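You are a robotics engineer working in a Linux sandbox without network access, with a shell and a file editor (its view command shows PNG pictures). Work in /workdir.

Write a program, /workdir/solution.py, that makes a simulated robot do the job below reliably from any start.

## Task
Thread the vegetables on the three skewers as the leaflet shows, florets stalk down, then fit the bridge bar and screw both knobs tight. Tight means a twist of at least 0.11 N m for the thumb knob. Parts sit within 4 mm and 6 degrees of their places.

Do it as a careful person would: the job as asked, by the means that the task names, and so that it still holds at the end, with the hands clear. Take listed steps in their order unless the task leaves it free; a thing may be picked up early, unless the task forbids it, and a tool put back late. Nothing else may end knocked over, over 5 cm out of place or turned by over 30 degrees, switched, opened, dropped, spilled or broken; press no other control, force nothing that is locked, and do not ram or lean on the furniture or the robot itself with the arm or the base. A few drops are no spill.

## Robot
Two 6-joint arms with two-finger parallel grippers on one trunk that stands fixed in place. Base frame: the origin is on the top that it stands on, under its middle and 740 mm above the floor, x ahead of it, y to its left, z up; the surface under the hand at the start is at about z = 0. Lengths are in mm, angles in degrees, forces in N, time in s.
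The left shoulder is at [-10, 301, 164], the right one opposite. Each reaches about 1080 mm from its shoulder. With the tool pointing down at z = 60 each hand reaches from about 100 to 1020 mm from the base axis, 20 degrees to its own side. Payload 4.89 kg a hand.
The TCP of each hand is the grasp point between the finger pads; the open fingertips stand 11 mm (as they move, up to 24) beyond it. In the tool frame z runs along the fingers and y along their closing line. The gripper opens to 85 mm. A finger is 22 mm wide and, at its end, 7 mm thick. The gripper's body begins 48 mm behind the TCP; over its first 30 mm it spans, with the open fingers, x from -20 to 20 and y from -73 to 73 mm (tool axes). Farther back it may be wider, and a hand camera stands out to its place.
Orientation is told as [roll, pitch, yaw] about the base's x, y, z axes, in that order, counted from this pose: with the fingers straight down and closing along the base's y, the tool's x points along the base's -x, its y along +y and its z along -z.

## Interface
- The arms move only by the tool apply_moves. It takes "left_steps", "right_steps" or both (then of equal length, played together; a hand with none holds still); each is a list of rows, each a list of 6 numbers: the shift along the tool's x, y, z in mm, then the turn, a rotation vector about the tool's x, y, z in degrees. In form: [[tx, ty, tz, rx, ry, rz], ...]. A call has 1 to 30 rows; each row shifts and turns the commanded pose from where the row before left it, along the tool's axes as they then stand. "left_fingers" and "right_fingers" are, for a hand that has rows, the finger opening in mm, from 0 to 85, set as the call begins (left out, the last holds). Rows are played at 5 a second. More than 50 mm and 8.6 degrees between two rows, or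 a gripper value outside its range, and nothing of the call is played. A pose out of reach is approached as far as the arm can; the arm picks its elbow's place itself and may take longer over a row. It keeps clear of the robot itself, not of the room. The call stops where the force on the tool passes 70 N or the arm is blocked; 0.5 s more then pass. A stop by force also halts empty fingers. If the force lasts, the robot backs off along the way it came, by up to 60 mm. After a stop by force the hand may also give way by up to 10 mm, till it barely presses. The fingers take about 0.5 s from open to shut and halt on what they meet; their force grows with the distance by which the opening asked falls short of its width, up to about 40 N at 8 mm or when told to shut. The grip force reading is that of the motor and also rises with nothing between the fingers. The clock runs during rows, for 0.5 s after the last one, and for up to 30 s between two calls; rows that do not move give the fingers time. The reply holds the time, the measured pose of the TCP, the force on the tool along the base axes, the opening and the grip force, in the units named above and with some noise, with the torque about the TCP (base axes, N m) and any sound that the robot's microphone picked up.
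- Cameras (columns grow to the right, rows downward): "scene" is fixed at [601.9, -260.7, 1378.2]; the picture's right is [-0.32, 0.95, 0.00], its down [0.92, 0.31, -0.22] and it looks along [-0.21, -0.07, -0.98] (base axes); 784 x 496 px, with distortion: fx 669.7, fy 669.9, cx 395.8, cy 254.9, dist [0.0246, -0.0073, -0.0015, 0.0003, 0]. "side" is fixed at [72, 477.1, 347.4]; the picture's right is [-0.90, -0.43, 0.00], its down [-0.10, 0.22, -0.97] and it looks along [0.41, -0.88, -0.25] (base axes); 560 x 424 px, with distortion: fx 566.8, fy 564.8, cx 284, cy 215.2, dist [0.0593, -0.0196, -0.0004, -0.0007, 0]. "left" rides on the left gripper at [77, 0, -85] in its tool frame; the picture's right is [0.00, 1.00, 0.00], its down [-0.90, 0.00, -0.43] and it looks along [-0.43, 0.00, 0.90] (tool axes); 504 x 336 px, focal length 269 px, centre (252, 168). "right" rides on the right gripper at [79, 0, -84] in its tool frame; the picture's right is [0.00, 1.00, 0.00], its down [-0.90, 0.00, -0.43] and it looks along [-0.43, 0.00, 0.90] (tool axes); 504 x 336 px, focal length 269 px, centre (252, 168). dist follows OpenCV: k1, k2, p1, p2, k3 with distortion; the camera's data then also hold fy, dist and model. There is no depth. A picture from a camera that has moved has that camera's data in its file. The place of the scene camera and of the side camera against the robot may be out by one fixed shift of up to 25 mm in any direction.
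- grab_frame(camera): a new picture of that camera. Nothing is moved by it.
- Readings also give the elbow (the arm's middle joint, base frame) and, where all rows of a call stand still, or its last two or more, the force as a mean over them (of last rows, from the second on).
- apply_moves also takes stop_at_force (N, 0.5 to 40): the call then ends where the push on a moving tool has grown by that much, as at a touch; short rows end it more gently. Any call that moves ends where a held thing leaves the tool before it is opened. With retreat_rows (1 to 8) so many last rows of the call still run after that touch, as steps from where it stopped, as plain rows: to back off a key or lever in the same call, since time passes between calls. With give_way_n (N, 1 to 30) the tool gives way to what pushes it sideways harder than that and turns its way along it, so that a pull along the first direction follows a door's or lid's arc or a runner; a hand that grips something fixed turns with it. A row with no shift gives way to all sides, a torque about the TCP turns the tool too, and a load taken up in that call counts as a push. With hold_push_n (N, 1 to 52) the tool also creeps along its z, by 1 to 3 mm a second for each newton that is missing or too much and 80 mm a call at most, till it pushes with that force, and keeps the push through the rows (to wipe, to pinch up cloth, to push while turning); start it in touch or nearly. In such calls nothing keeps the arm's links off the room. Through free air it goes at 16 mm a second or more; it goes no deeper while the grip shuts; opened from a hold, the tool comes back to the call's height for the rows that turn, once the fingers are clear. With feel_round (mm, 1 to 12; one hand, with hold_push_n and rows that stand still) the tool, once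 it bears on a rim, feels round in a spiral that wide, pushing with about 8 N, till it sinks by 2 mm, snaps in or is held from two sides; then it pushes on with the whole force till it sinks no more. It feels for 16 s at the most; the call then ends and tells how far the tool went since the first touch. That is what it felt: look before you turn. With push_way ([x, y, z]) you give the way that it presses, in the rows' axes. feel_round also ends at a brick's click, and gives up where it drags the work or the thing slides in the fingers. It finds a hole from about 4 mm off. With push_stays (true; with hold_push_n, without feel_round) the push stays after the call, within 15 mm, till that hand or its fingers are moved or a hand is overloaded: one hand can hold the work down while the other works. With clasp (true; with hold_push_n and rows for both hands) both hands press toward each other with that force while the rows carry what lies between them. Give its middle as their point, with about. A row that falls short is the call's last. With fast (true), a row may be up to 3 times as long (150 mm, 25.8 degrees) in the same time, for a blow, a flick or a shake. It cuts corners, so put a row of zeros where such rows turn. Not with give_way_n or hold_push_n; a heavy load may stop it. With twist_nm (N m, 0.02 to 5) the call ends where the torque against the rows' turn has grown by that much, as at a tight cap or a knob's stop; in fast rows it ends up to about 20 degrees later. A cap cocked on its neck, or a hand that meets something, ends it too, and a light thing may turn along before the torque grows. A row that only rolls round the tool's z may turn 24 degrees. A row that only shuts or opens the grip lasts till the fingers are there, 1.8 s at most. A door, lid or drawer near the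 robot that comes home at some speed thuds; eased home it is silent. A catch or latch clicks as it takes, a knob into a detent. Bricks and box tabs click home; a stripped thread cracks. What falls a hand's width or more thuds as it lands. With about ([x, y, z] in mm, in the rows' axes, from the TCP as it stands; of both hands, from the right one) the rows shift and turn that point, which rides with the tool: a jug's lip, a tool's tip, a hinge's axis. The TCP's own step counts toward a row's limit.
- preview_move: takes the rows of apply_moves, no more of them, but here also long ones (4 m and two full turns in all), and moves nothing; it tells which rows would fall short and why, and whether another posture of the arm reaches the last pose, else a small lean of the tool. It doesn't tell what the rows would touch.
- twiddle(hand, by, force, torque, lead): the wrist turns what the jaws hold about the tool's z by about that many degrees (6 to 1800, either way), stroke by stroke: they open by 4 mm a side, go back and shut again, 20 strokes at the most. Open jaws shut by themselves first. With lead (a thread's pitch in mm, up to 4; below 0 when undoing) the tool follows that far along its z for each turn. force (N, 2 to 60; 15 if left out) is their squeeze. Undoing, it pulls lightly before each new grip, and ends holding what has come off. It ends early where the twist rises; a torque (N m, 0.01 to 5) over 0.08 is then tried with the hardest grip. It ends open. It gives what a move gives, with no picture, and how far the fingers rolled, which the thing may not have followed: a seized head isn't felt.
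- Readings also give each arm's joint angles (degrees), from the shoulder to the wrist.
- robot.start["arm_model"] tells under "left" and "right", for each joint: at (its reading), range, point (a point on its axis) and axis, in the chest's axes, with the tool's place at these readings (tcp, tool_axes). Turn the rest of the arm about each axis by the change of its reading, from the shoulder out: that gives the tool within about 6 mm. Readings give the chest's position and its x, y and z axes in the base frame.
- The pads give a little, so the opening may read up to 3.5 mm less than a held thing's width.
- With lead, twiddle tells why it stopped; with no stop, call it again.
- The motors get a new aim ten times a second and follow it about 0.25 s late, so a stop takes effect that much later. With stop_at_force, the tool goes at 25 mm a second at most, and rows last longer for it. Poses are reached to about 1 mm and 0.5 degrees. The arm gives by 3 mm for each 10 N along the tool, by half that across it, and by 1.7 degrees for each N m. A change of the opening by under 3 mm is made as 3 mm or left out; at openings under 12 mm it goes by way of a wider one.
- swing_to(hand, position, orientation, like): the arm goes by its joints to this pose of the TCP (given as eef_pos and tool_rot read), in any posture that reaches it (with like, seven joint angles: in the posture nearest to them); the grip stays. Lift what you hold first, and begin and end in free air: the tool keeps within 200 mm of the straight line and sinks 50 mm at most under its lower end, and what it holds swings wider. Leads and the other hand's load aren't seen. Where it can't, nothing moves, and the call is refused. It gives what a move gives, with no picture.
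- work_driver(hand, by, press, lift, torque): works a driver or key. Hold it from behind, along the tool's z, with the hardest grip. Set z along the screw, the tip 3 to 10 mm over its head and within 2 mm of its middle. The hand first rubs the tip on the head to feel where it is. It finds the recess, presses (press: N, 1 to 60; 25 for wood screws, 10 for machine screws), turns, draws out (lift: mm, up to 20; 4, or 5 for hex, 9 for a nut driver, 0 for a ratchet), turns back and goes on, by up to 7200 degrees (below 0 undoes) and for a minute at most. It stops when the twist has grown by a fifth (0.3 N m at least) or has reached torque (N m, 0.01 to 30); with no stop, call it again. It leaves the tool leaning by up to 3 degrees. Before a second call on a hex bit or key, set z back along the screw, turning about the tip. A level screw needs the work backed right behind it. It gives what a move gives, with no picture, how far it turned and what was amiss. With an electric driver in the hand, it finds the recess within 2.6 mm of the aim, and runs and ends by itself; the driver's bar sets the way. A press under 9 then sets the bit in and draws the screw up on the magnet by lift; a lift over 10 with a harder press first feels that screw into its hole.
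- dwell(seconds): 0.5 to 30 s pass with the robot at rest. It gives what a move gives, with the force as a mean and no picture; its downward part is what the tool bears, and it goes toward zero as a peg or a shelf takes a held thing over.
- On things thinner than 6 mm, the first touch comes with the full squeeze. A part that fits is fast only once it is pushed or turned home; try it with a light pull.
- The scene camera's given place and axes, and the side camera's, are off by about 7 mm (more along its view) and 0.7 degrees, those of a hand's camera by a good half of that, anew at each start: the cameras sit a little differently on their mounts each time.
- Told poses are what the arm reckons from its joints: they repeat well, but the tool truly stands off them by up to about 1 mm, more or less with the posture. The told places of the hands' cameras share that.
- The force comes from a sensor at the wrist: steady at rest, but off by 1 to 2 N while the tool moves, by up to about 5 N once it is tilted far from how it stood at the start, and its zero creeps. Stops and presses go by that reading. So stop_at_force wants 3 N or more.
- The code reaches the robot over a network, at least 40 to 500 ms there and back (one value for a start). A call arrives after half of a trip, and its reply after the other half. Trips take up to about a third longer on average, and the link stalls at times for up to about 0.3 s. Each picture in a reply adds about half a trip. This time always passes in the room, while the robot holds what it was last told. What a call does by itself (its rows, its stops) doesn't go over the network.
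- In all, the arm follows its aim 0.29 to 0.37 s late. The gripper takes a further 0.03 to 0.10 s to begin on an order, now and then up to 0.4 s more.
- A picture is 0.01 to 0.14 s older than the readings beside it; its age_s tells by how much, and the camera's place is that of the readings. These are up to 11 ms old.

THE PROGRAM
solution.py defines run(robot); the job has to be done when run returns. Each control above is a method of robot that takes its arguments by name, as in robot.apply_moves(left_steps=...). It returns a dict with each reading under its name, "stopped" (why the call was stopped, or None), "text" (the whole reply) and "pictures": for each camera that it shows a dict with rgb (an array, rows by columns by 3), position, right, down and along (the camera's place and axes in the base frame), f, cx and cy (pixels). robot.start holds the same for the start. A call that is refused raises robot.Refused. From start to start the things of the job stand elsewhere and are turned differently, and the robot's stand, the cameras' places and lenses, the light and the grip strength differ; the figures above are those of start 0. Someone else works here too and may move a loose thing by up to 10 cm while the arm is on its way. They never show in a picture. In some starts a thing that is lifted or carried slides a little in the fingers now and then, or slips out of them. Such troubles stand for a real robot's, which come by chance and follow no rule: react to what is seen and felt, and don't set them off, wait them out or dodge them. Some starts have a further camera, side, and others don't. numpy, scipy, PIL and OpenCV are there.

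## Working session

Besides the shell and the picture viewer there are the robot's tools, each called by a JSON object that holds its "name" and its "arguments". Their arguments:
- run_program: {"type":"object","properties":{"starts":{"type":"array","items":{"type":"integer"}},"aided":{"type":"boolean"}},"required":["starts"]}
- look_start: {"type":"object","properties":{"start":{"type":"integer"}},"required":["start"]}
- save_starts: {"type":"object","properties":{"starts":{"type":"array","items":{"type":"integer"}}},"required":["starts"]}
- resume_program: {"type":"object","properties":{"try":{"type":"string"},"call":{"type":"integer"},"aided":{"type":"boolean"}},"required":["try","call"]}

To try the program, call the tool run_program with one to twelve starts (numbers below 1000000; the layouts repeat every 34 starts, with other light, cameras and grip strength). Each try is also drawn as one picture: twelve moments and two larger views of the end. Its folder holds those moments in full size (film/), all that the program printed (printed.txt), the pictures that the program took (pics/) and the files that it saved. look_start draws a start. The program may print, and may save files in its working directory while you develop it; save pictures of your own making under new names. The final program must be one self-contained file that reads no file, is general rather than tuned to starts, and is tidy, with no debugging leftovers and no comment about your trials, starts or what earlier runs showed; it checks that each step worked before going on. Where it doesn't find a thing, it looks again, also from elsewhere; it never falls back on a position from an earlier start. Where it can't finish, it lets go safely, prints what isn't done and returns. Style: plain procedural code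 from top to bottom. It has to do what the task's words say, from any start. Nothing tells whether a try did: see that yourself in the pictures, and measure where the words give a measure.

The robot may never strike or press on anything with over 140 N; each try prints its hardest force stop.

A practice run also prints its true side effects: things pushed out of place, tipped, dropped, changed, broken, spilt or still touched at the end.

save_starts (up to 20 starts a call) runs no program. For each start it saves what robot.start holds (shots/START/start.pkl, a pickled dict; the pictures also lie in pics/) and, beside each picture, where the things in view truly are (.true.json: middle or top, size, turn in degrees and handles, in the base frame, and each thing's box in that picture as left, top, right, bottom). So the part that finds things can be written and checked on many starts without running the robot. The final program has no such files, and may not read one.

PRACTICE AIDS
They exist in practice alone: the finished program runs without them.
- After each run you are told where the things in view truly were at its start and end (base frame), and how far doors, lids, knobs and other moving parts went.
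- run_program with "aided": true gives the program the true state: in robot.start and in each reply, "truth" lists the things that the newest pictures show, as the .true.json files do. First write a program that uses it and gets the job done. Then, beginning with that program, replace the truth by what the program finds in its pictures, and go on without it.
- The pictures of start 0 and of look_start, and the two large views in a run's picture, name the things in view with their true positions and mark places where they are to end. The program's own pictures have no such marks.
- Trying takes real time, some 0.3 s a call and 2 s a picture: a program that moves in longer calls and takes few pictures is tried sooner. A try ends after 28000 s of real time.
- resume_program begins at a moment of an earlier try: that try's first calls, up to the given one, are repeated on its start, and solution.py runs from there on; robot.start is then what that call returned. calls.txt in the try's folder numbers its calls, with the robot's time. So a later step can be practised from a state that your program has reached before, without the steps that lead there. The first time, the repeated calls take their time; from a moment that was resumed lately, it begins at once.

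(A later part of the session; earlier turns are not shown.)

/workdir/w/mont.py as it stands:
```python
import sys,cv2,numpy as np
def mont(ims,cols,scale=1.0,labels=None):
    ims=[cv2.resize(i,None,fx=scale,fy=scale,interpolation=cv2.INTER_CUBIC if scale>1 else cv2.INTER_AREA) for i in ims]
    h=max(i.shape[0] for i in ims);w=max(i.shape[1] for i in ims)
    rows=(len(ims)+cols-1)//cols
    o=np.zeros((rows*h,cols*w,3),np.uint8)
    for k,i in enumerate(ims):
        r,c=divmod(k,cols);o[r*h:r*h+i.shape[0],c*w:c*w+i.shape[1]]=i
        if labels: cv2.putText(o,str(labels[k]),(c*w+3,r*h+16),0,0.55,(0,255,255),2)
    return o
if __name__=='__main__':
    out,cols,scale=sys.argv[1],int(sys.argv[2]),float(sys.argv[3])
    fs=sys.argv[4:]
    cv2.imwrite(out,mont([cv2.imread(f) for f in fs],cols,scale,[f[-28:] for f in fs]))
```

View /workdir/w/c.png

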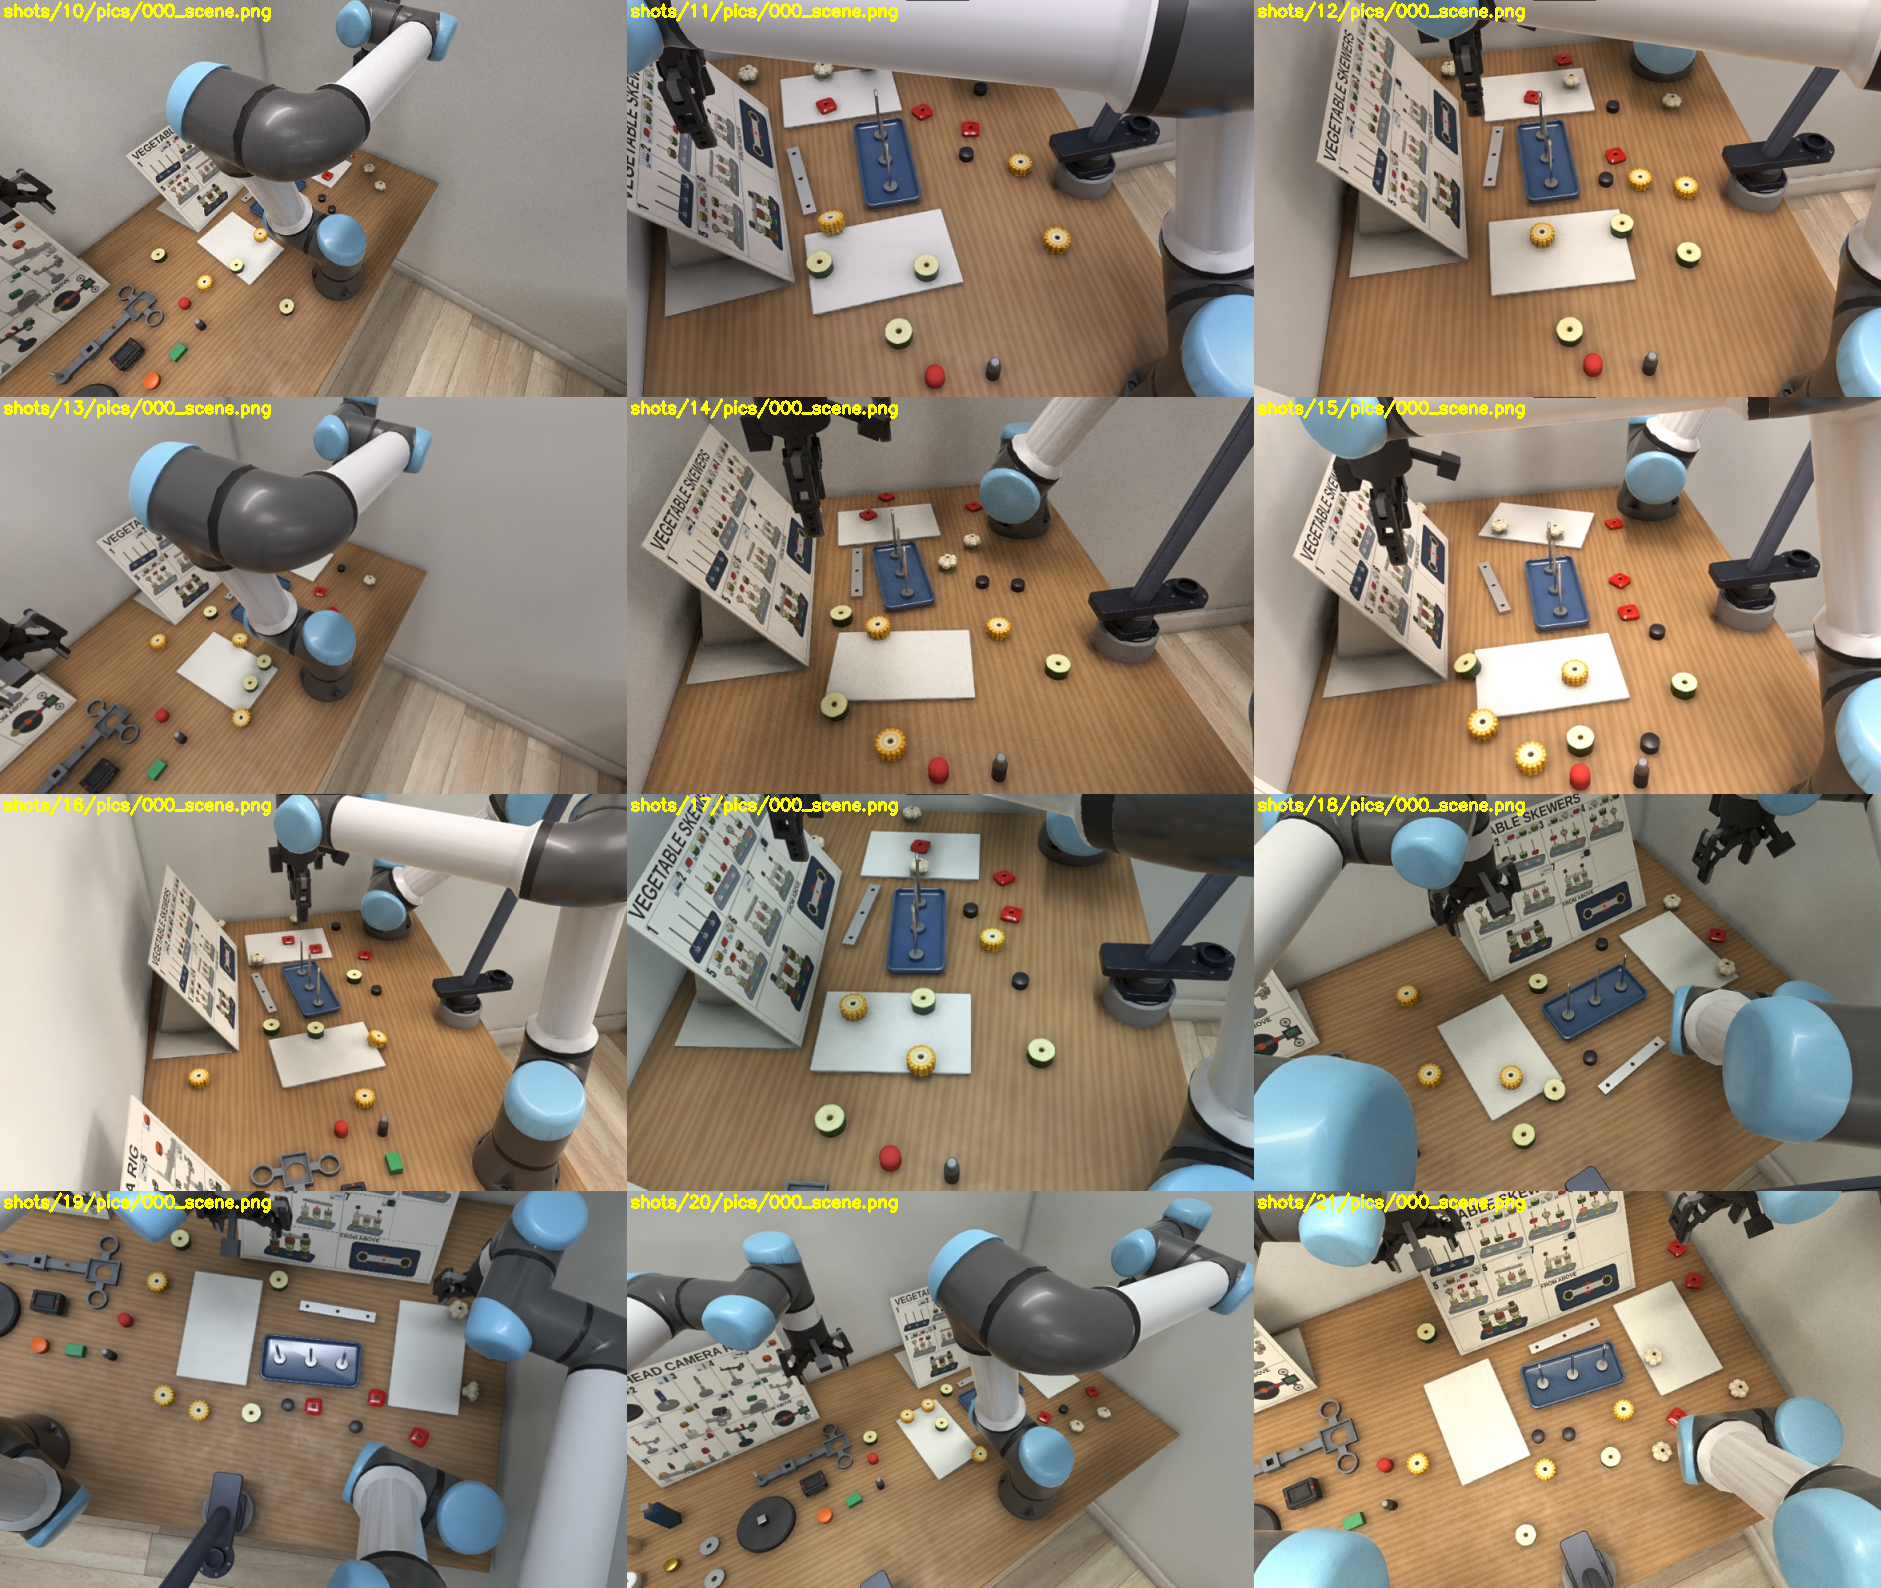

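View /workdir/w/d.png

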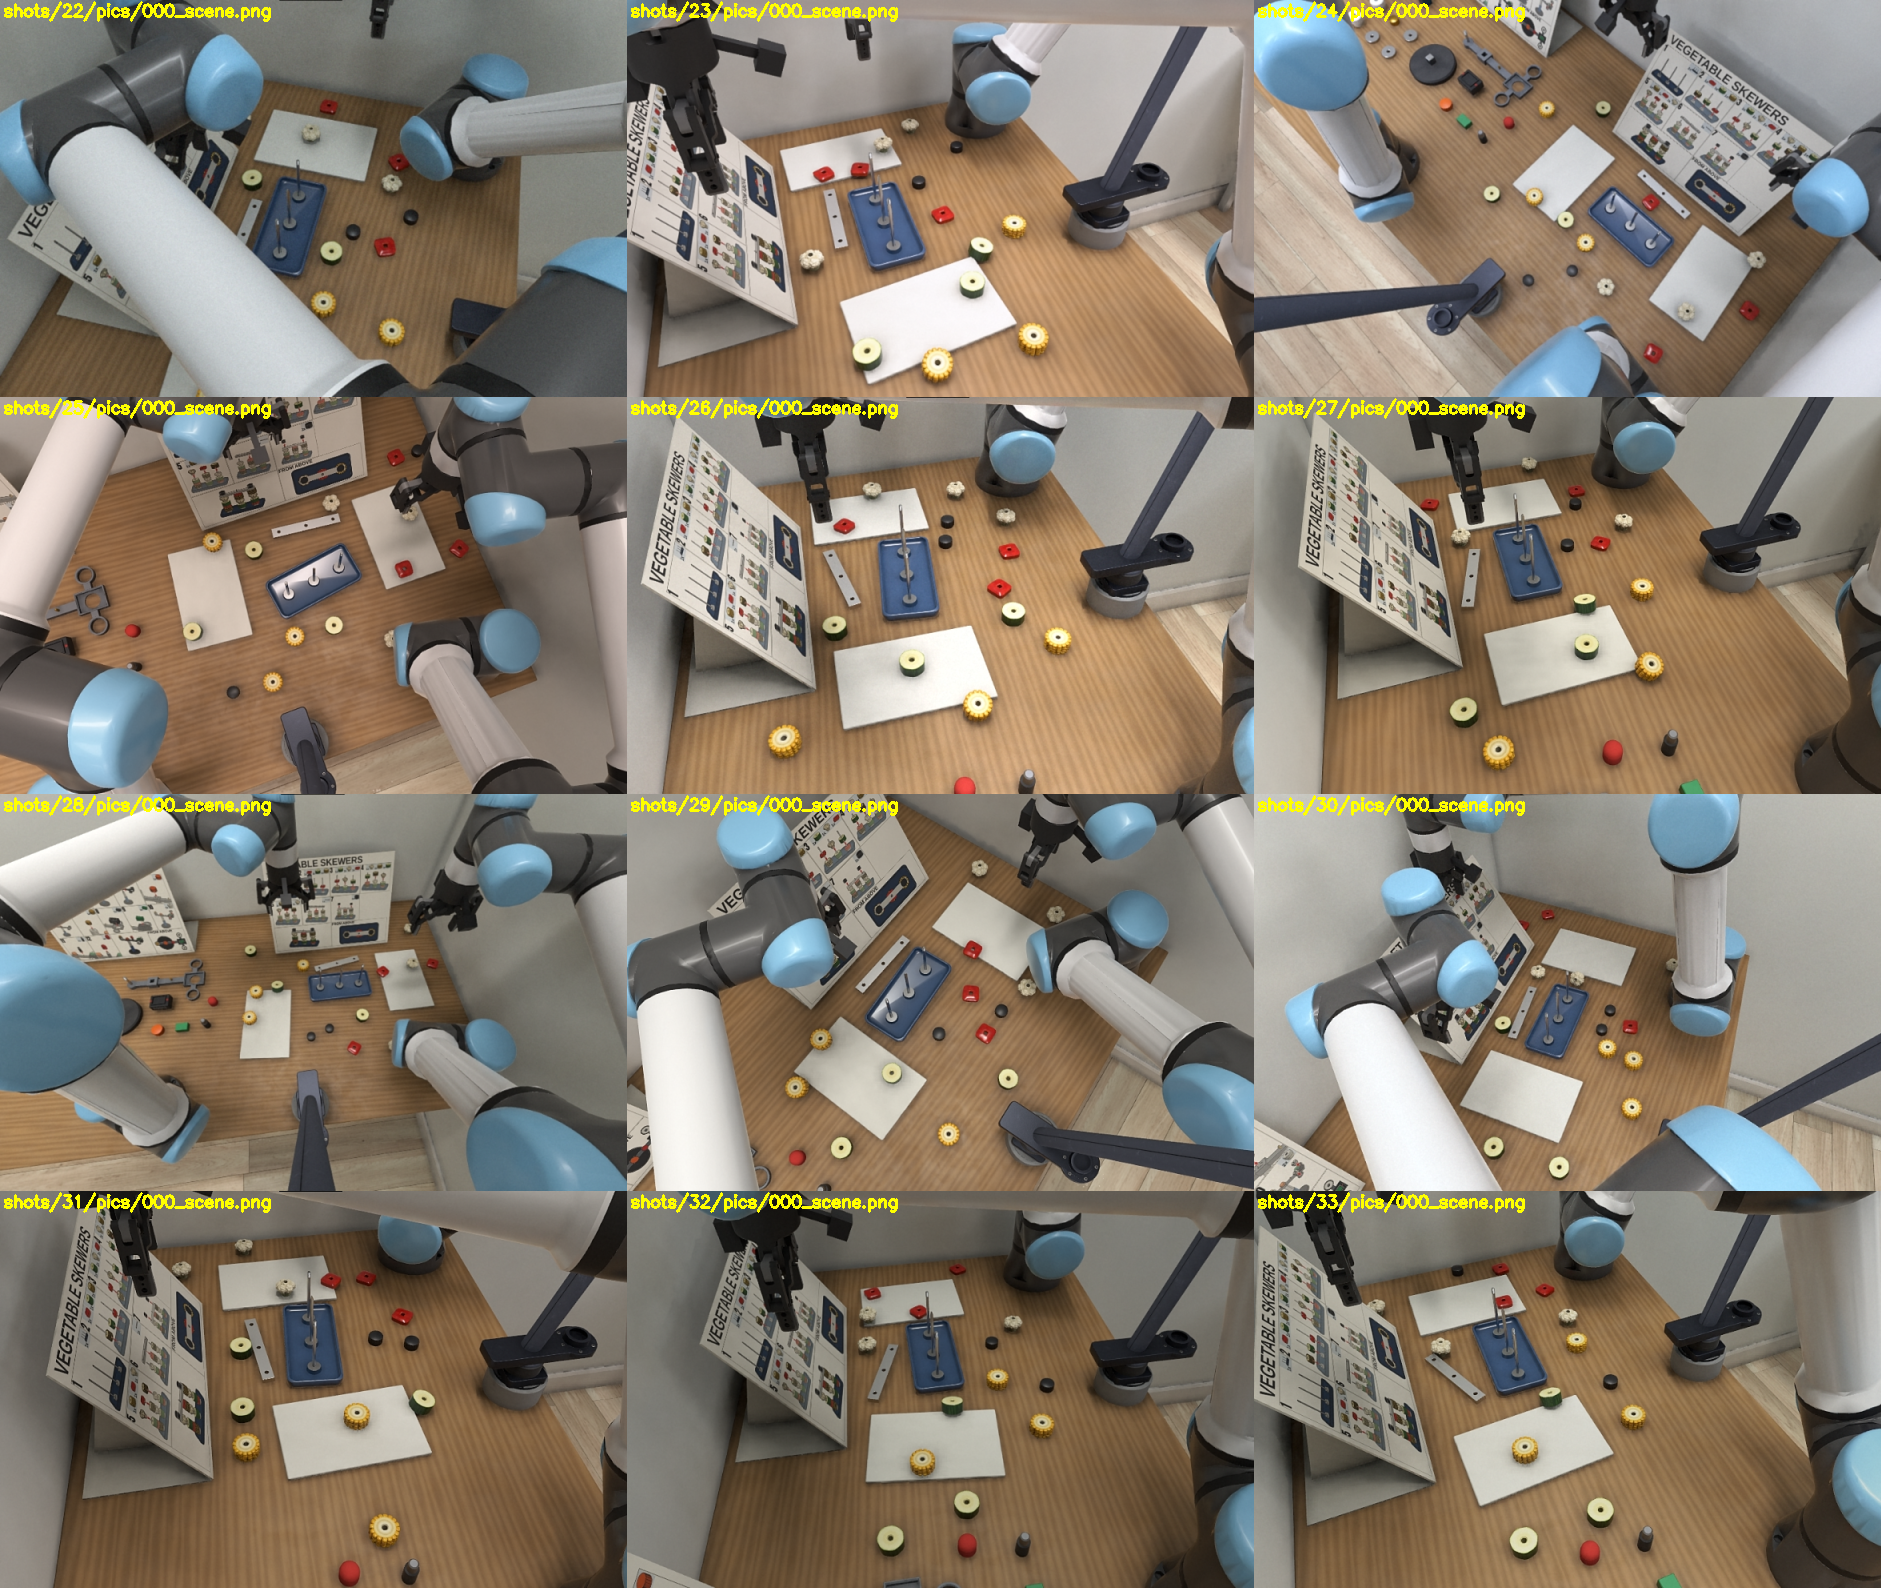

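```bash
cd /workdir; cat > w/truth.py <<'E'
import json,glob,pickle,numpy as np
def things(s):
    th={}
    for f in glob.glob(f'/workdir/shots/{s}/pics/*.true.json'):
        for t in json.load(open(f))['things']:
            th[(t['name'],tuple(t['centre']))]=t
    return list(th.values())
def start(s): return pickle.load(open(f'/workdir/shots/{s}/start.pkl','rb'))
E
cd w; python3 - <<'E'
from truth import *
import cv2
img=np.full((800,1500,3),255,np.uint8)
col={'corn':(0,180,255),'pepp':(0,0,255),'cour':(0,140,0),'core':(200,150,150),'thum':(0,0,0),'brid':(255,0,255),'roas':(255,0,0)}
P=lambda x,y:(int(500-y),int(700-x))
for s in range(34):
    near=[]
    T=things(s)
    for t in T:
        x,y,z=t['centre']
        cv2.circle(img,P(x,y),5,col[t['name'][:4]],-1)
        d=np.hypot(x-60,y+420);dl=np.hypot(x-60,y-420)
        if d<230: near.append((t['name'][:4],int(d),int(dl),int(x),int(y)))
    C=np.array([t['centre'][:2] for t in T if t['name'][:4] not in('roas','brid')])
    D=np.linalg.norm(C[:,None]-C[None],axis=2)+1e3*np.eye(len(C))
    print(s,'mind',int(D.min()),near)
for b in((60,420),(60,-420),(0,0)): cv2.circle(img,P(*b),75,(0,0,0),2)
for x in range(0,701,100): cv2.line(img,P(x,500),P(x,-1000),(220,220,220),1)
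for y in range(-1000,501,100): cv2.line(img,P(0,y),P(700,y),(220,220,220),1)
cv2.imwrite('a.png',img)
print(set(k for s in range(34) for t in things(s) for k in t))
E
```

```text
0 mind 56 [('pepp', 177, 990, 163, -565), ('cour', 133, 802, 185, -373), ('cour', 150, 930, 186, -502), ('thum', 140, 748, 160, -322), ('thum', 210, 768, 248, -325)]
1 mind 52 [('pepp', 186, 686, 156, -260), ('pepp', 196, 869, 256, -427), ('pepp', 163, 774, 203, -341), ('thum', 145, 847, 205, -415)]
2 mind 70 [('core', 211, 870, 271, -425)]
3 mind 66 [('core', 189, 876, 249, -436), ('pepp', 171, 711, 164, -284)]
4 mind 68 [('core', 151, 752, 177, -323), ('pepp', 199, 848, 259, -405), ('pepp', 131, 865, 191, -436)]
5 mind 64 [('pepp', 166, 721, 168, -293), ('core', 177, 663, 61, -243), ('pepp', 221, 790, 268, -343), ('core', 111, 806, 164, -380)]
6 mind 70 [('core', 207, 912, 261, -470), ('pepp', 169, 688, 129, -265)]Traceback (most recent call last):
  File "<stdin>", line 11, in <module>
KeyError: 'leaf'
```

View /workdir/w/a.png

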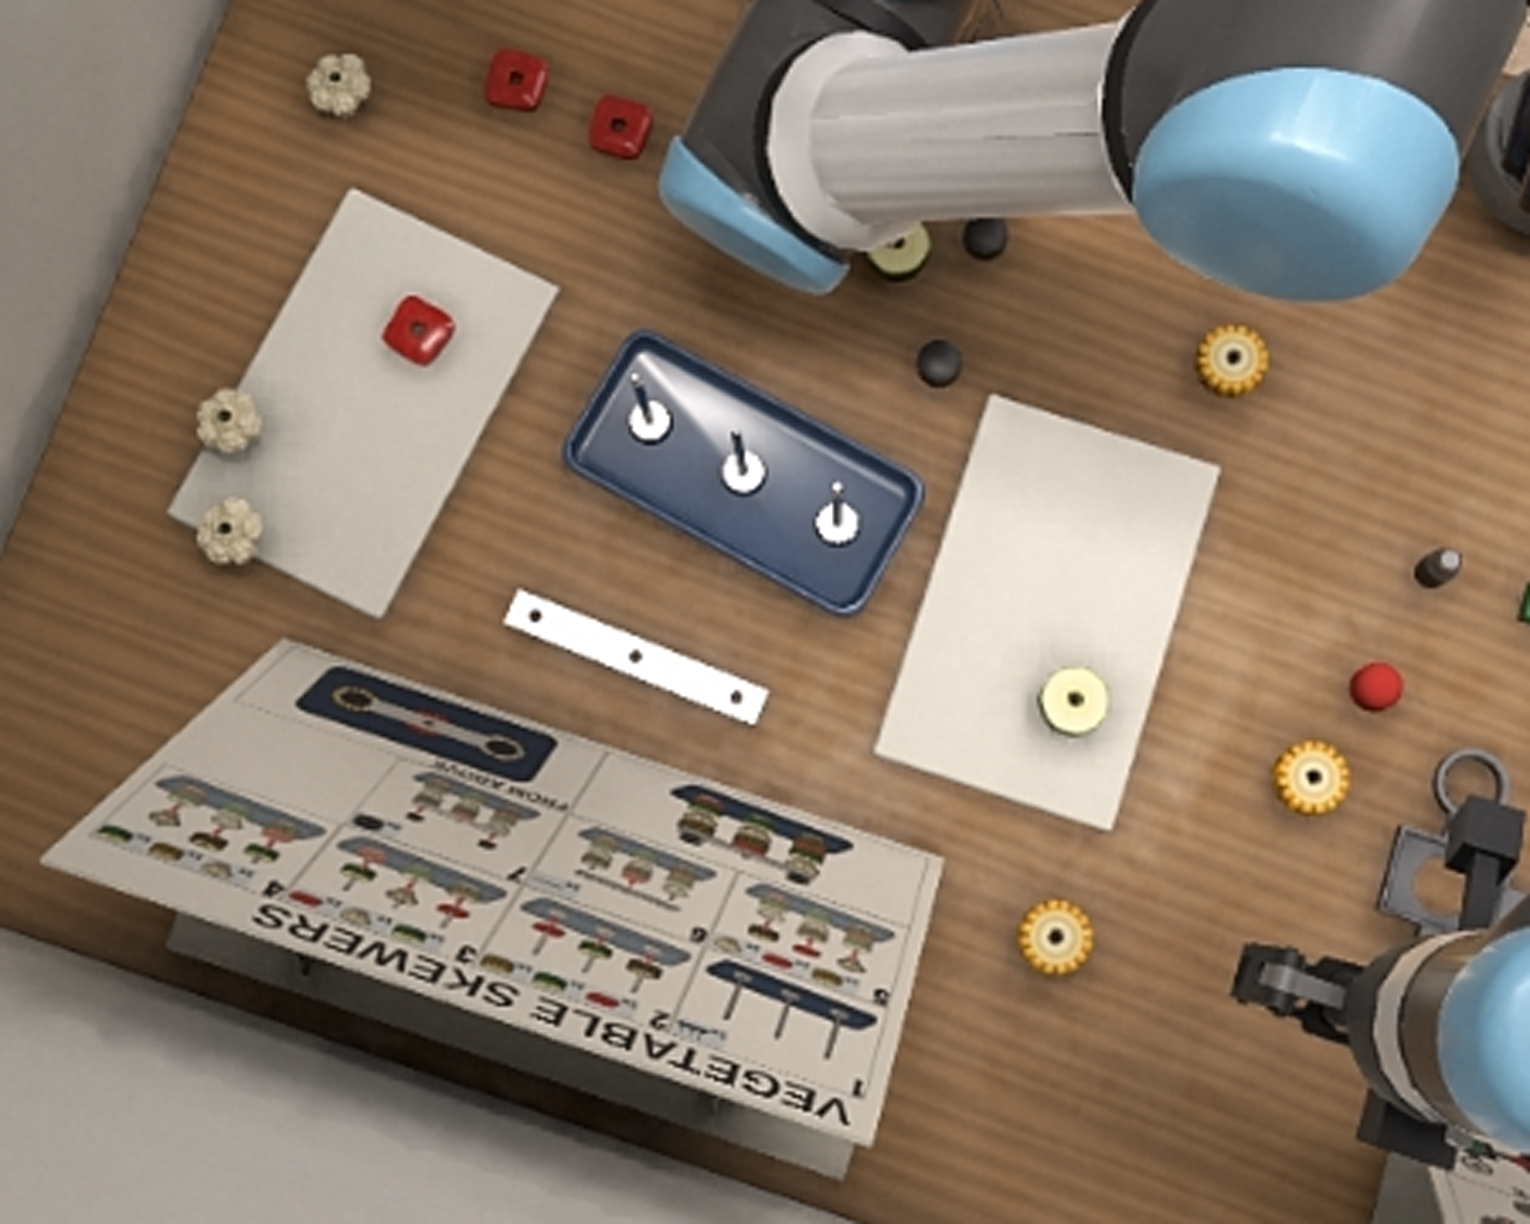

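```bash
cd /workdir/w; python3 - <<'E'
from truth import *
import cv2
img=np.full((640,1300,3),255,np.uint8)
col={'corn':(0,180,255),'pepp':(0,0,255),'cour':(0,140,0),'core':(200,150,150),'thum':(0,0,0),'brid':(255,0,255),'roas':(255,0,0)}
P=lambda x,y:(int(300-y),int(620-x))
other=set()
for s in range(34):
    near=[]
    T=things(s)
    for t in T:
        x,y,z=t['centre']
        if t['name'][:4] not in col: other.add((s,t['name'],tuple(t['centre']),tuple(t['size']),t['yaw']));continue
        cv2.circle(img,P(x,y),4,col[t['name'][:4]],-1)
        d=np.hypot(x-60,y+420);dl=np.hypot(x-60,y-420)
        if d<230 and dl>860: near.append((t['name'][:4],int(d),int(dl),int(x),int(y)))
    C=np.array([t['centre'][:2] for t in T if t['name'][:4] not in('roas','brid')])
    D=np.linalg.norm(C[:,None]-C[None],axis=2)+1e3*np.eye(len(C))
    if near or D.min()<55: print(s,'mind',int(D.min()),near)
for b in((60,420),(60,-420),(0,0)): cv2.circle(img,P(*b),75,(0,0,0),2)
for x in range(0,701,100): cv2.line(img,P(x,500),P(x,-1000),(220,220,220),1)
for y in range(-1000,501,100): cv2.line(img,P(0,y),P(700,y),(220,220,220),1)
cv2.imwrite('a.png',img)
print(other)
E
```

```text
0 mind 56 [('pepp', 177, 990, 163, -565), ('cour', 150, 930, 186, -502)]
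1 mind 52 [('pepp', 196, 869, 256, -427)]
2 mind 70 [('core', 211, 870, 271, -425)]
3 mind 66 [('core', 189, 876, 249, -436)]
4 mind 68 [('pepp', 131, 865, 191, -436)]
6 mind 70 [('core', 207, 912, 261, -470)]
7 mind 72 [('pepp', 152, 969, 148, -545)]
10 mind 58 [('core', 146, 923, 186, -495), ('corn', 199, 893, 257, -451)]
12 mind 63 [('pepp', 228, 912, 284, -465)]
13 mind 68 [('pepp', 207, 1031, 147, -608), ('thum', 184, 923, 231, -488)]
14 mind 70 [('pepp', 125, 930, 151, -506)]
16 mind 76 [('thum', 156, 872, 215, -439)]
18 mind 72 [('pepp', 154, 948, 177, -521)]
19 mind 54 []
20 mind 67 [('pepp', 188, 985, 189, -557), ('thum', 166, 925, 210, -493)]
21 mind 62 [('core', 141, 871, 200, -440)]
23 mind 73 [('core', 162, 867, 222, -432)]
29 mind 61 [('core', 154, 894, 209, -462)]
30 mind 57 [('core', 114, 923, 142, -500)]
32 mind 75 [('pepp', 193, 914, 246, -475)]
33 mind 80 [('pepp', 207, 912, 261, -470)]
{(7, 'leaflet', (612.0, -259.0, 133.0), (420.0, 193.0, 265.0), -90.0)}
```

View /workdir/w/a.png

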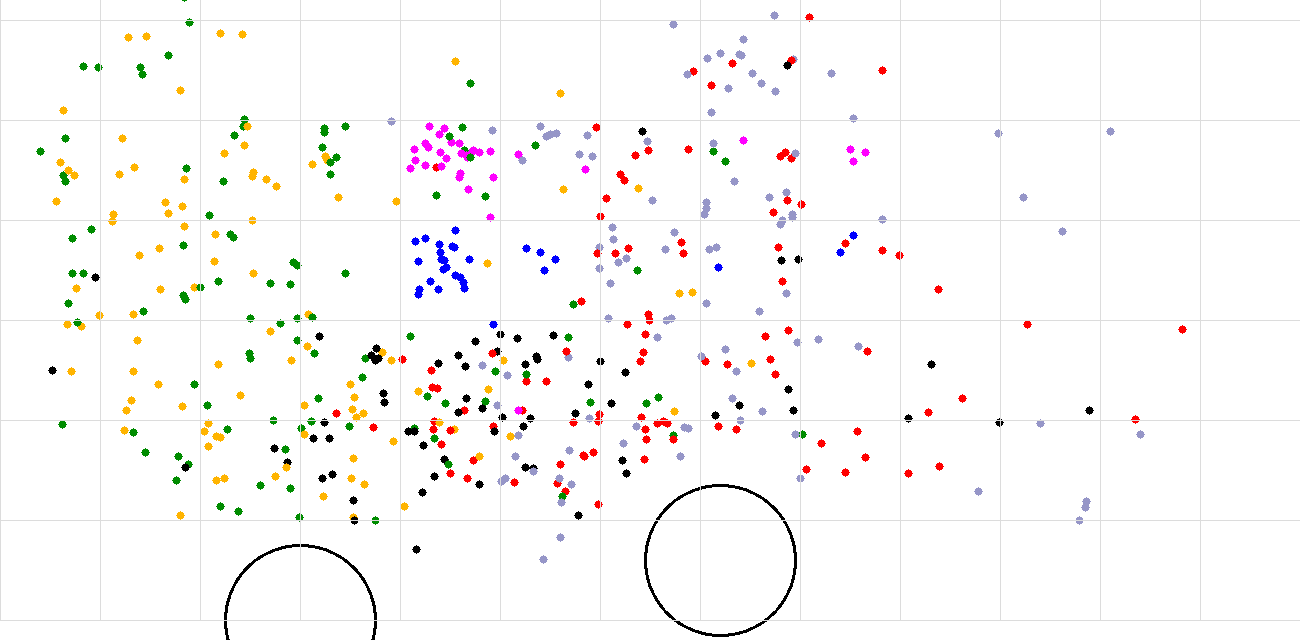

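```bash
cd /workdir; cat > w/lib0.py <<'E'
import numpy as np, cv2, pickle, time
from scipy.spatial.transform import Rotation as Rot
R0=np.diag([-1.,1,-1])
def rpy(r,p,y): return Rot.from_euler('xyz',[r,p,y],degrees=True).as_matrix()@R0
S={}
def note(r):
    S['r']=r
    return r
def pose(h):
    r=S['r']; return np.array(r[h+'_eef_pos'],float), rpy(*r[h+'_tool_rot'])
def rows_to(p,R,p1,R1,step=45,ang=8):
    rv=Rot.from_matrix(R.T@R1).as_rotvec(degrees=True)
    n=int(max(1,np.ceil(np.linalg.norm(p1-p)/step),np.ceil(np.linalg.norm(rv)/ang)))
    rows=[];d=(p1-p)/n;dR=Rot.from_rotvec(rv/n,degrees=True).as_matrix()
    for i in range(n):
        rows.append([*map(float,R.T@d),*map(float,rv/n)]);R=R@dR
    return rows
def go(robot,h,p1,R1=None,fingers=None,step=45,**kw):
    p,R=pose(h)
    if R1 is None:R1=R
    rows=rows_to(p,R,np.array(p1,float),R1,step)
    while rows:
        a={h+'_steps':rows[:30]};rows=rows[30:]
        if fingers is not None:a[h+'_fingers']=fingers
        t=time.time()
        r=note(robot.apply_moves(**a,**kw))
        if r['stopped']:break
    p,R=pose(h)
    print('go',h,np.round(p1,1),'->',p,r[h+'_tool_rot'],'F',r[h+'_wrist_force'],'w',r[h+'_gripper_width'],r[h+'_grip_force'],'t',r['t'],r['stopped'],list(r['pictures']),'real %.1f'%(time.time()-t))
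    return r
shots=[]
def snap(robot,c,tag=''):
    r=robot.grab_frame(camera=c)
    pic=dict(r['pictures'][c]);pic['tag']=tag;pic['cam']=c
    pic['read']={k:v for k,v in S['r'].items() if k not in('pictures','text','arm_model')}
    shots.append(pic);pickle.dump(shots,open('shots.pkl','wb'))
    return r
E
cat w/lib0.py > solution.py; cat >> solution.py <<'E'
def run(robot):
    note(robot.start)
    T={}
    for t in robot.start['truth']: T.setdefault(t['name'],[]).append(t)
    print(T.keys())
    st=np.array(T['roasting stand'][0]['centre'])
    go(robot,'right',[330,-480,350],rpy(0,0,0))
    h='left'
    r=go(robot,h,[430,st[1]+0,300],rpy(0,-35,0)); print(r['text'])
    r=snap(robot,h,'leaf'); print(r.keys()); print(r['text'])
    for y,z,x in ((100,230,500),(-100,230,500),(100,130,470),(-100,130,470)):
        go(robot,h,[x,st[1]+y,260],rpy(0,-35,0))
        go(robot,h,[x,st[1]+y,z+30],rpy(0,-35,0));snap(robot,h,'leaf')
        go(robot,h,[x,st[1]+y,260],rpy(0,-35,0))
    go(robot,h,[st[0],st[1],260],rpy(0,0,0));snap(robot,h,'stand')
    go(robot,h,[st[0],st[1],160],rpy(0,0,0));snap(robot,h,'stand')
    go(robot,h,[st[0]-40,st[1],150],rpy(0,-40,0));snap(robot,h,'stand')
    go(robot,h,[st[0]-60,st[1],100],rpy(0,-60,0));snap(robot,h,'stand')
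    go(robot,h,[st[0]-60,st[1],260],rpy(0,0,0))
    p,R=pose(h)
    print(robot.preview_move(left_steps=[[0,-900,0,0,0,0]]))
    print(robot.preview_move(right_steps=[[130,0,0,0,0,0],[0,0,330,0,0,0]]))
E
```

```text
(no output)
```

{"name": "run_program", "arguments": {"starts": [12], "aided": true}}

```text
start 12: the program ran to its end; ended at 35 s after 30 calls; force stops 0; side effects: none; picture: runs/003_start12/film.png
truly, at the start (base frame, mm): roasting stand middle [368.0, -140.0, 62.0], turned -90.0 degrees; corn cob round middle [124.0, -23.0, 11.0], turned -92.0 degrees; pepper square middle [233.0, -132.0, 6.0], turned 102.0 degrees; courgette round middle [164.0, 122.0, 10.0], turned -33.0 degrees; cored floret middle [547.0, -452.0, 16.0], turned 52.0 degrees; courgette round middle [262.0, 50.0, 18.0], turned 11.0 degrees; cored floret middle [283.0, -357.0, 24.0], turned -57.0 degrees; corn cob round middle [203.0, -56.0, 11.0], turned -121.0 degrees; pepper square middle [284.0, -465.0, 6.0], turned -81.0 degrees; pepper square middle [372.0, -328.0, 14.0], turned 157.0 degrees; courgette round middle [382.0, 228.0, 10.0], turned -124.0 degrees; cored floret middle [83.0, -260.0, 16.0], turned -124.0 degrees; corn cob round middle [400.0, 48.0, 19.0], turned -64.0 degrees; bridge bar middle [468.0, -171.0, 5.0], turned 79.0 degrees; thumb knob middle [265.0, -71.0, 9.0], turned 96.0 degrees; thumb knob middle [207.0, -275.0, 9.0], turned 180.0 degrees
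truly, at the end (base frame, mm): roasting stand middle [368.0, -140.0, 62.0], turned -90.0 degrees; corn cob round middle [124.0, -23.0, 11.0], turned -92.0 degrees; pepper square middle [233.0, -132.0, 6.0], turned 102.0 degrees; courgette round middle [164.0, 122.0, 10.0], turned -33.0 degrees; cored floret middle [547.0, -452.0, 16.0], turned 52.0 degrees; courgette round middle [262.0, 50.0, 18.0], turned 11.0 degrees; cored floret middle [283.0, -357.0, 24.0], turned -57.0 degrees; corn cob round middle [203.0, -56.0, 11.0], turned -121.0 degrees; pepper square middle [284.0, -465.0, 6.0], turned -81.0 degrees; pepper square middle [372.0, -328.0, 14.0], turned 157.0 degrees; courgette round middle [382.0, 228.0, 10.0], turned -124.0 degrees; cored floret middle [83.0, -260.0, 16.0], turned -124.0 degrees; corn cob round middle [400.0, 48.0, 19.0], turned -64.0 degrees; bridge bar middle [468.0, -171.0, 5.0], turned 79.0 degrees; thumb knob middle [265.0, -71.0, 9.0], turned 96.0 degrees; thumb knob middle [207.0, -275.0, 9.0], turned 180.0 degrees
 hand would fall short': "row 1, 2 (row 1: the arm would meet the robot's body; short by 60.0 mm and 0.0 degrees; no clear posture reaches the last pose from here; it does with the tool turned by [-21.0, 21.0, 0.0] degrees about the base axes)", 'truth': [{'name': 'roasting stand', 'centre': [368.0, -140.0, 62.0], 'size': [210.0, 100.0, 124.0], 'yaw': -90.0, 'tilt': 0, 'foot_top_z': [0.0, 124.0]}, {'name': 'corn cob round', 'centre': [124.0, -23.0, 11.0], 'size': [43.0, 41.0, 22.0], 'yaw': -92.0, 'tilt': 0, 'foot_top_z': [0.0, 22.0]}, {'name': 'pepper square', 'centre': [233.0, -132.0, 6.0], 'size': [36.0, 36.0, 12.0], 'yaw': 102.0, 'tilt': 0, 'foot_top_z': [0.0, 12.0]}, {'name': 'courgette round', 'centre': [164.0, 122.0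, 10.0], 'size': [40.0, 38.0, 20.0], 'yaw': -33.0, 'tilt': 0, 'foot_top_z': [0.0, 20.0]}, {'name': 'cored floret', 'centre': [547.0, -452.0, 16.0], 'size': [41.0, 39.0, 32.0], 'yaw': 52.0, 'tilt': 0, 'foot_top_z': [0.0, 32.0]}, {'name': 'courgette round', 'centre': [262.0, 50.0, 18.0], 'size': [40.0, 38.0, 20.0], 'yaw': 11.0, 'tilt': 0, 'foot_top_z': [8.0, 28.0]}, {'name': 'cored floret', 'centre': [283.0, -357.0, 24.0], 'size': [41.0, 39.0, 32.0], 'yaw': -57.0, 'tilt': 0, 'foot_top_z': [8.0, 40.0]}, {'name': 'corn cob round', 'centre': [203.0, -56.0, 11.0], 'size': [43.0, 41.0, 22.0], 'yaw': -121.0, 'tilt': 0, 'foot_top_z': [0.0, 22.0]}, {'name': 'pepper square', 'centre': [284.0, -465.0, 6.0], 'size': [36.0, 36.0, 12.0], 'yaw': -81.0, 'tilt': 0, 'foot_top_z': [0.0, 12.0]}, {'name': 'pepper square', 'centre': [372.0, -328.0, 14.0], 'size': [36.0, 36.0, 12.0], 'yaw': 157.0, 'tilt': 0, 'foot_top_z': [8.0, 20.0]}, {'name': 'courgette round', 'centre': [382.0, 228.0, 10.0], 'size': [40.0, 38.0, 20.0], 'yaw': -124.0, 'tilt': 0, 'foot_top_z': [0.0, 20.0]}, {'name': 'cored floret', 'centre': [83.0, -260.0, 16.0], 'size': [41.0, 39.0, 32.0], 'yaw': -124.0, 'tilt': 0, 'foot_top_z': [0.0, 32.0]}, {'name': 'corn cob round', 'centre': [400.0, 48.0, 19.0], 'size': [43.0, 41.0, 22.0], 'yaw': -64.0, 'tilt': 0, 'foot_top_z': [8.0, 30.0]}, {'name': 'bridge bar', 'centre': [468.0, -171.0, 5.0], 'size': [164.0, 22.0, 10.0], 'yaw': 79.0, 'tilt': 0, 'foot_top_z': [0.0, 10.0]}, {'name': 'thumb knob', 'centre': [265.0, -71.0, 9.0], 'size': [27.0, 27.0, 17.0], 'yaw': 96.0, 'tilt': 0, 'foot_top_z': [0.0, 17.0]}, {'name': 'thumb knob', 'centre': [207.0, -275.0, 9.0], 'size': [27.0, 27.0, 17.0], 'yaw': 180.0, 'tilt': 0, 'foot_top_z': [0.0, 17.0]}], 'pictures': {}}
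```

```bash
cd /workdir; ls runs/003_start12 runs/003_start12/pics | head -40; cut -c1-330 runs/003_start12/printed.txt | head -70; head -5 runs/003_start12/calls.txt | cut -c1-300
python3 - <<'E'
import pickle,cv2,sys
sys.path.insert(0,'w')
from mont import mont
S=pickle.load(open('runs/003_start12/shots.pkl','rb'))
cv2.imwrite('w/a.png',mont([s['rgb'][...,::-1].copy() for s in S[1:5]],2,1.8))
cv2.imwrite('w/b.png',mont([s['rgb'][...,::-1].copy() for s in S[5:9]],2,1.6))
E
```

```text
runs/003_start12:
calls.txt
film
film.png
pics
printed.txt
shots.pkl
solution.py

runs/003_start12/pics:
000_left.json
000_left.png
000_right.json
000_right.png
000_scene.json
000_scene.png
000_side.json
000_side.png
003_left.json
003_left.png
007_left.json
007_left.png
012_left.json
012_left.png
016_left.json
016_left.png
021_left.json
021_left.png
025_left.json
025_left.png
027_left.json
027_left.png
030_left.json
030_left.png
032_left.json
032_left.png
dict_keys(['roasting stand', 'corn cob round', 'pepper square', 'courgette round', 'cored floret', 'bridge bar', 'thumb knob'])
go right [ 330 -480  350] -> [ 319.3 -429.5  313.7] [0.2, -0.2, 0.3] F [0.1, -0.3, 0.2] w 85.2 0.0 t 2.4 stopped in row 4 (right hand): the arm was blocked (forearm on something outside); the commanded pose is now the measured one [] real 1.3
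go left [ 430. -140.  300.] -> [ 429.8 -140.3  300. ] [-0.2, -35.0, 0.3] F [-0.1, 0.7, 0.1] w 85.2 0.1 t 4.2 None [] real 0.9
t: 4.2
left_eef_pos: [429.8, -140.3, 300.0]
left_tool_rot: [-0.2, -35.0, 0.3]
left_wrist_force: [-0.1, 0.7, 0.1]
left_torque: [-0.1, -0.02, -0.01]
left_gripper_width: 85.2
left_grip_force: 0.1
left_joint angles: [54.8, 16.7, 0.0, 89.7, 128.3, 117.9, 49.5]
left_elbow: [124.0, 316.0, 571.3]
right_eef_pos: [319.2, -429.7, 313.7]
right_tool_rot: [0.2, -0.2, 0.3]
right_wrist_force: [0.1, -0.6, 0.2]
right_torque: [0.1, 0.0, -0.01]
right_gripper_width: 85.2
right_grip_force: 0.0
right_joint angles: [-33.6, -38.8, 0.0, 119.9, 81.2, 89.7, -33.9]
right_elbow: [-158.0, -266.8, 494.9]
left joints allow a turn about the tool's z of: [220.0, -120.0]
chest position: [0.1, -0.1, 163.9]
chest axes: [[1.0, 0.0, 0.0], [0.0, 1.0, 0.0], [0.0, 0.0, 1.0]]
hardest press of base, trunk or arm so far: 89 N
stops so far: 1
dict_keys(['stopped', 'text', 'taken', 'truth', 'pictures'])
taken
go left [500. -40. 260.] -> [500.  -40.2 261.3] [0.1, -35.0, -0.5] F [0.0, 0.4, 0.7] w 85.2 0.0 t 6.0 None [] real 0.8
go left [500. -40. 260.] -> [500.3 -40.3 259.2] [0.2, -35.0, -0.1] F [-0.1, 0.5, 0.2] w 85.2 0.0 t 7.2 None [] real 0.8
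go left [500. -40. 260.] -> [500.2 -40.4 260.2] [0.2, -35.1, 0.0] F [0.2, 0.7, 0.1] w 85.2 0.0 t 8.6 None [] real 0.6
go left [ 500. -240.  260.] -> [ 499.4 -240.3  260.4] [-0.1, -34.9, 0.3] F [0.1, 0.7, -0.3] w 85.2 0.1 t 10.5 None [] real 0.9
go left [ 500. -240.  260.] -> [ 500.4 -239.   260.1] [-0.4, -35.0, -0.1] F [0.1, 1.2, -0.1] w 85.2 0.0 t 11.5 None [] real 0.5
go left [ 500. -240.  260.] -> [ 500.3 -240.1  260.1] [0.2, -35.1, 0.0] F [0.2, 0.9, 0.2] w 85.2 0.0 t 12.9 None [] real 0.6
go left [470. -40. 260.] -> [468.9 -40.2 259.8] [0.0, -35.1, 0.0] F [0.5, 0.4, 0.4] w 85.2 0.1 t 14.8 None [] real 0.9
go left [470. -40. 160.] -> [470.2 -39.5 159.5] [0.3, -35.1, 0.0] F [-0.1, 0.9, 0.4] w 85.2 0.1 t 16.3 None [] real 0.7
go left [470. -40. 260.] -> [470.4 -39.9 260.7] [-0.4, -35.0, 0.3] F [0.2, 0.6, 0.1] w 85.2 0.1 t 18.1 None [] real 0.8
go left [ 470. -240.  260.] -> [ 469.  -240.4  258.9] [0.1, -34.8, -0.2] F [0.1, 0.8, 0.2] w 85.2 0.1 t 19.9 None [] real 1.2
go left [ 470. -240.  160.] -> [ 470.5 -239.1  160.8] [-0.1, -34.9, -0.2] F [0.1, 1.1, 0.5] w 85.2 0.1 t 21.4 None [] real 0.8
go left [ 470. -240.  260.] -> [ 469.7 -240.4  260. ] [-0.1, -34.9, 0.3] F [-0.3, 0.5, -0.2] w 85.2 0.1 t 23.4 None [] real 1.0
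go left [ 368. -140.  260.] -> [ 367.9 -140.   260.3] [0.1, -0.6, 0.1] F [-0.4, -0.6, -0.5] w 85.2 0.1 t 25.2 None [] real 1.3
go left [ 368. -140.  160.] -> [ 367.3 -139.7  160.1] [0.2, 0.2, 0.1] F [-0.3, 0.3, 0.1] w 85.2 0.1 t 27.0 None [] real 0.9
go left [ 328. -140.  150.] -> [ 328.9 -139.3  150.1] [-0.3, -39.6, -0.1] F [0.5, 1.0, 0.0] w 85.2 0.0 t 29.5 None [] real 1.1
go left [ 308. -140.  100.] -> [ 307.5 -140.4   99.8] [0.4, -60.0, -0.2] F [0.3, 1.2, 0.4] w 85.2 0.0 t 31.3 None [] real 0.8
go left [ 308. -140.  260.] -> [ 307.4 -139.3  260.4] [-0.1, -0.3, -0.1] F [-0.2, 0.4, -0.6] w 85.2 0.0 t 34.1 None [] real 1.3
{'stopped': None, 'text': 'left hand would fall short: row 1 (row 1: the arm would meet the other arm; short by 709.0 mm and 0.0 degrees; no clear posture reaches the last pose from here)', 'left hand would fall short': 'row 1 (row 1: the arm would meet the other arm; short by 709.0 mm and 0.0 degrees; no clear posture reaches t
{'stopped': None, 'text': "right hand would fall short: row 1, 2 (row 1: the arm would meet the robot's body; short by 60.0 mm and 0.0 degrees; no clear posture reaches the last pose from here; it does with the tool turned by [-21.0, 21.0, 0.0] degrees about the base axes)", 'right hand would fall short': "row 1, 2 (row 1: the a
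1 2.4 s apply_moves
2 4.2 s apply_moves
3 4.5 s grab_frame
4 6.0 s apply_moves
5 7.2 s apply_moves
```

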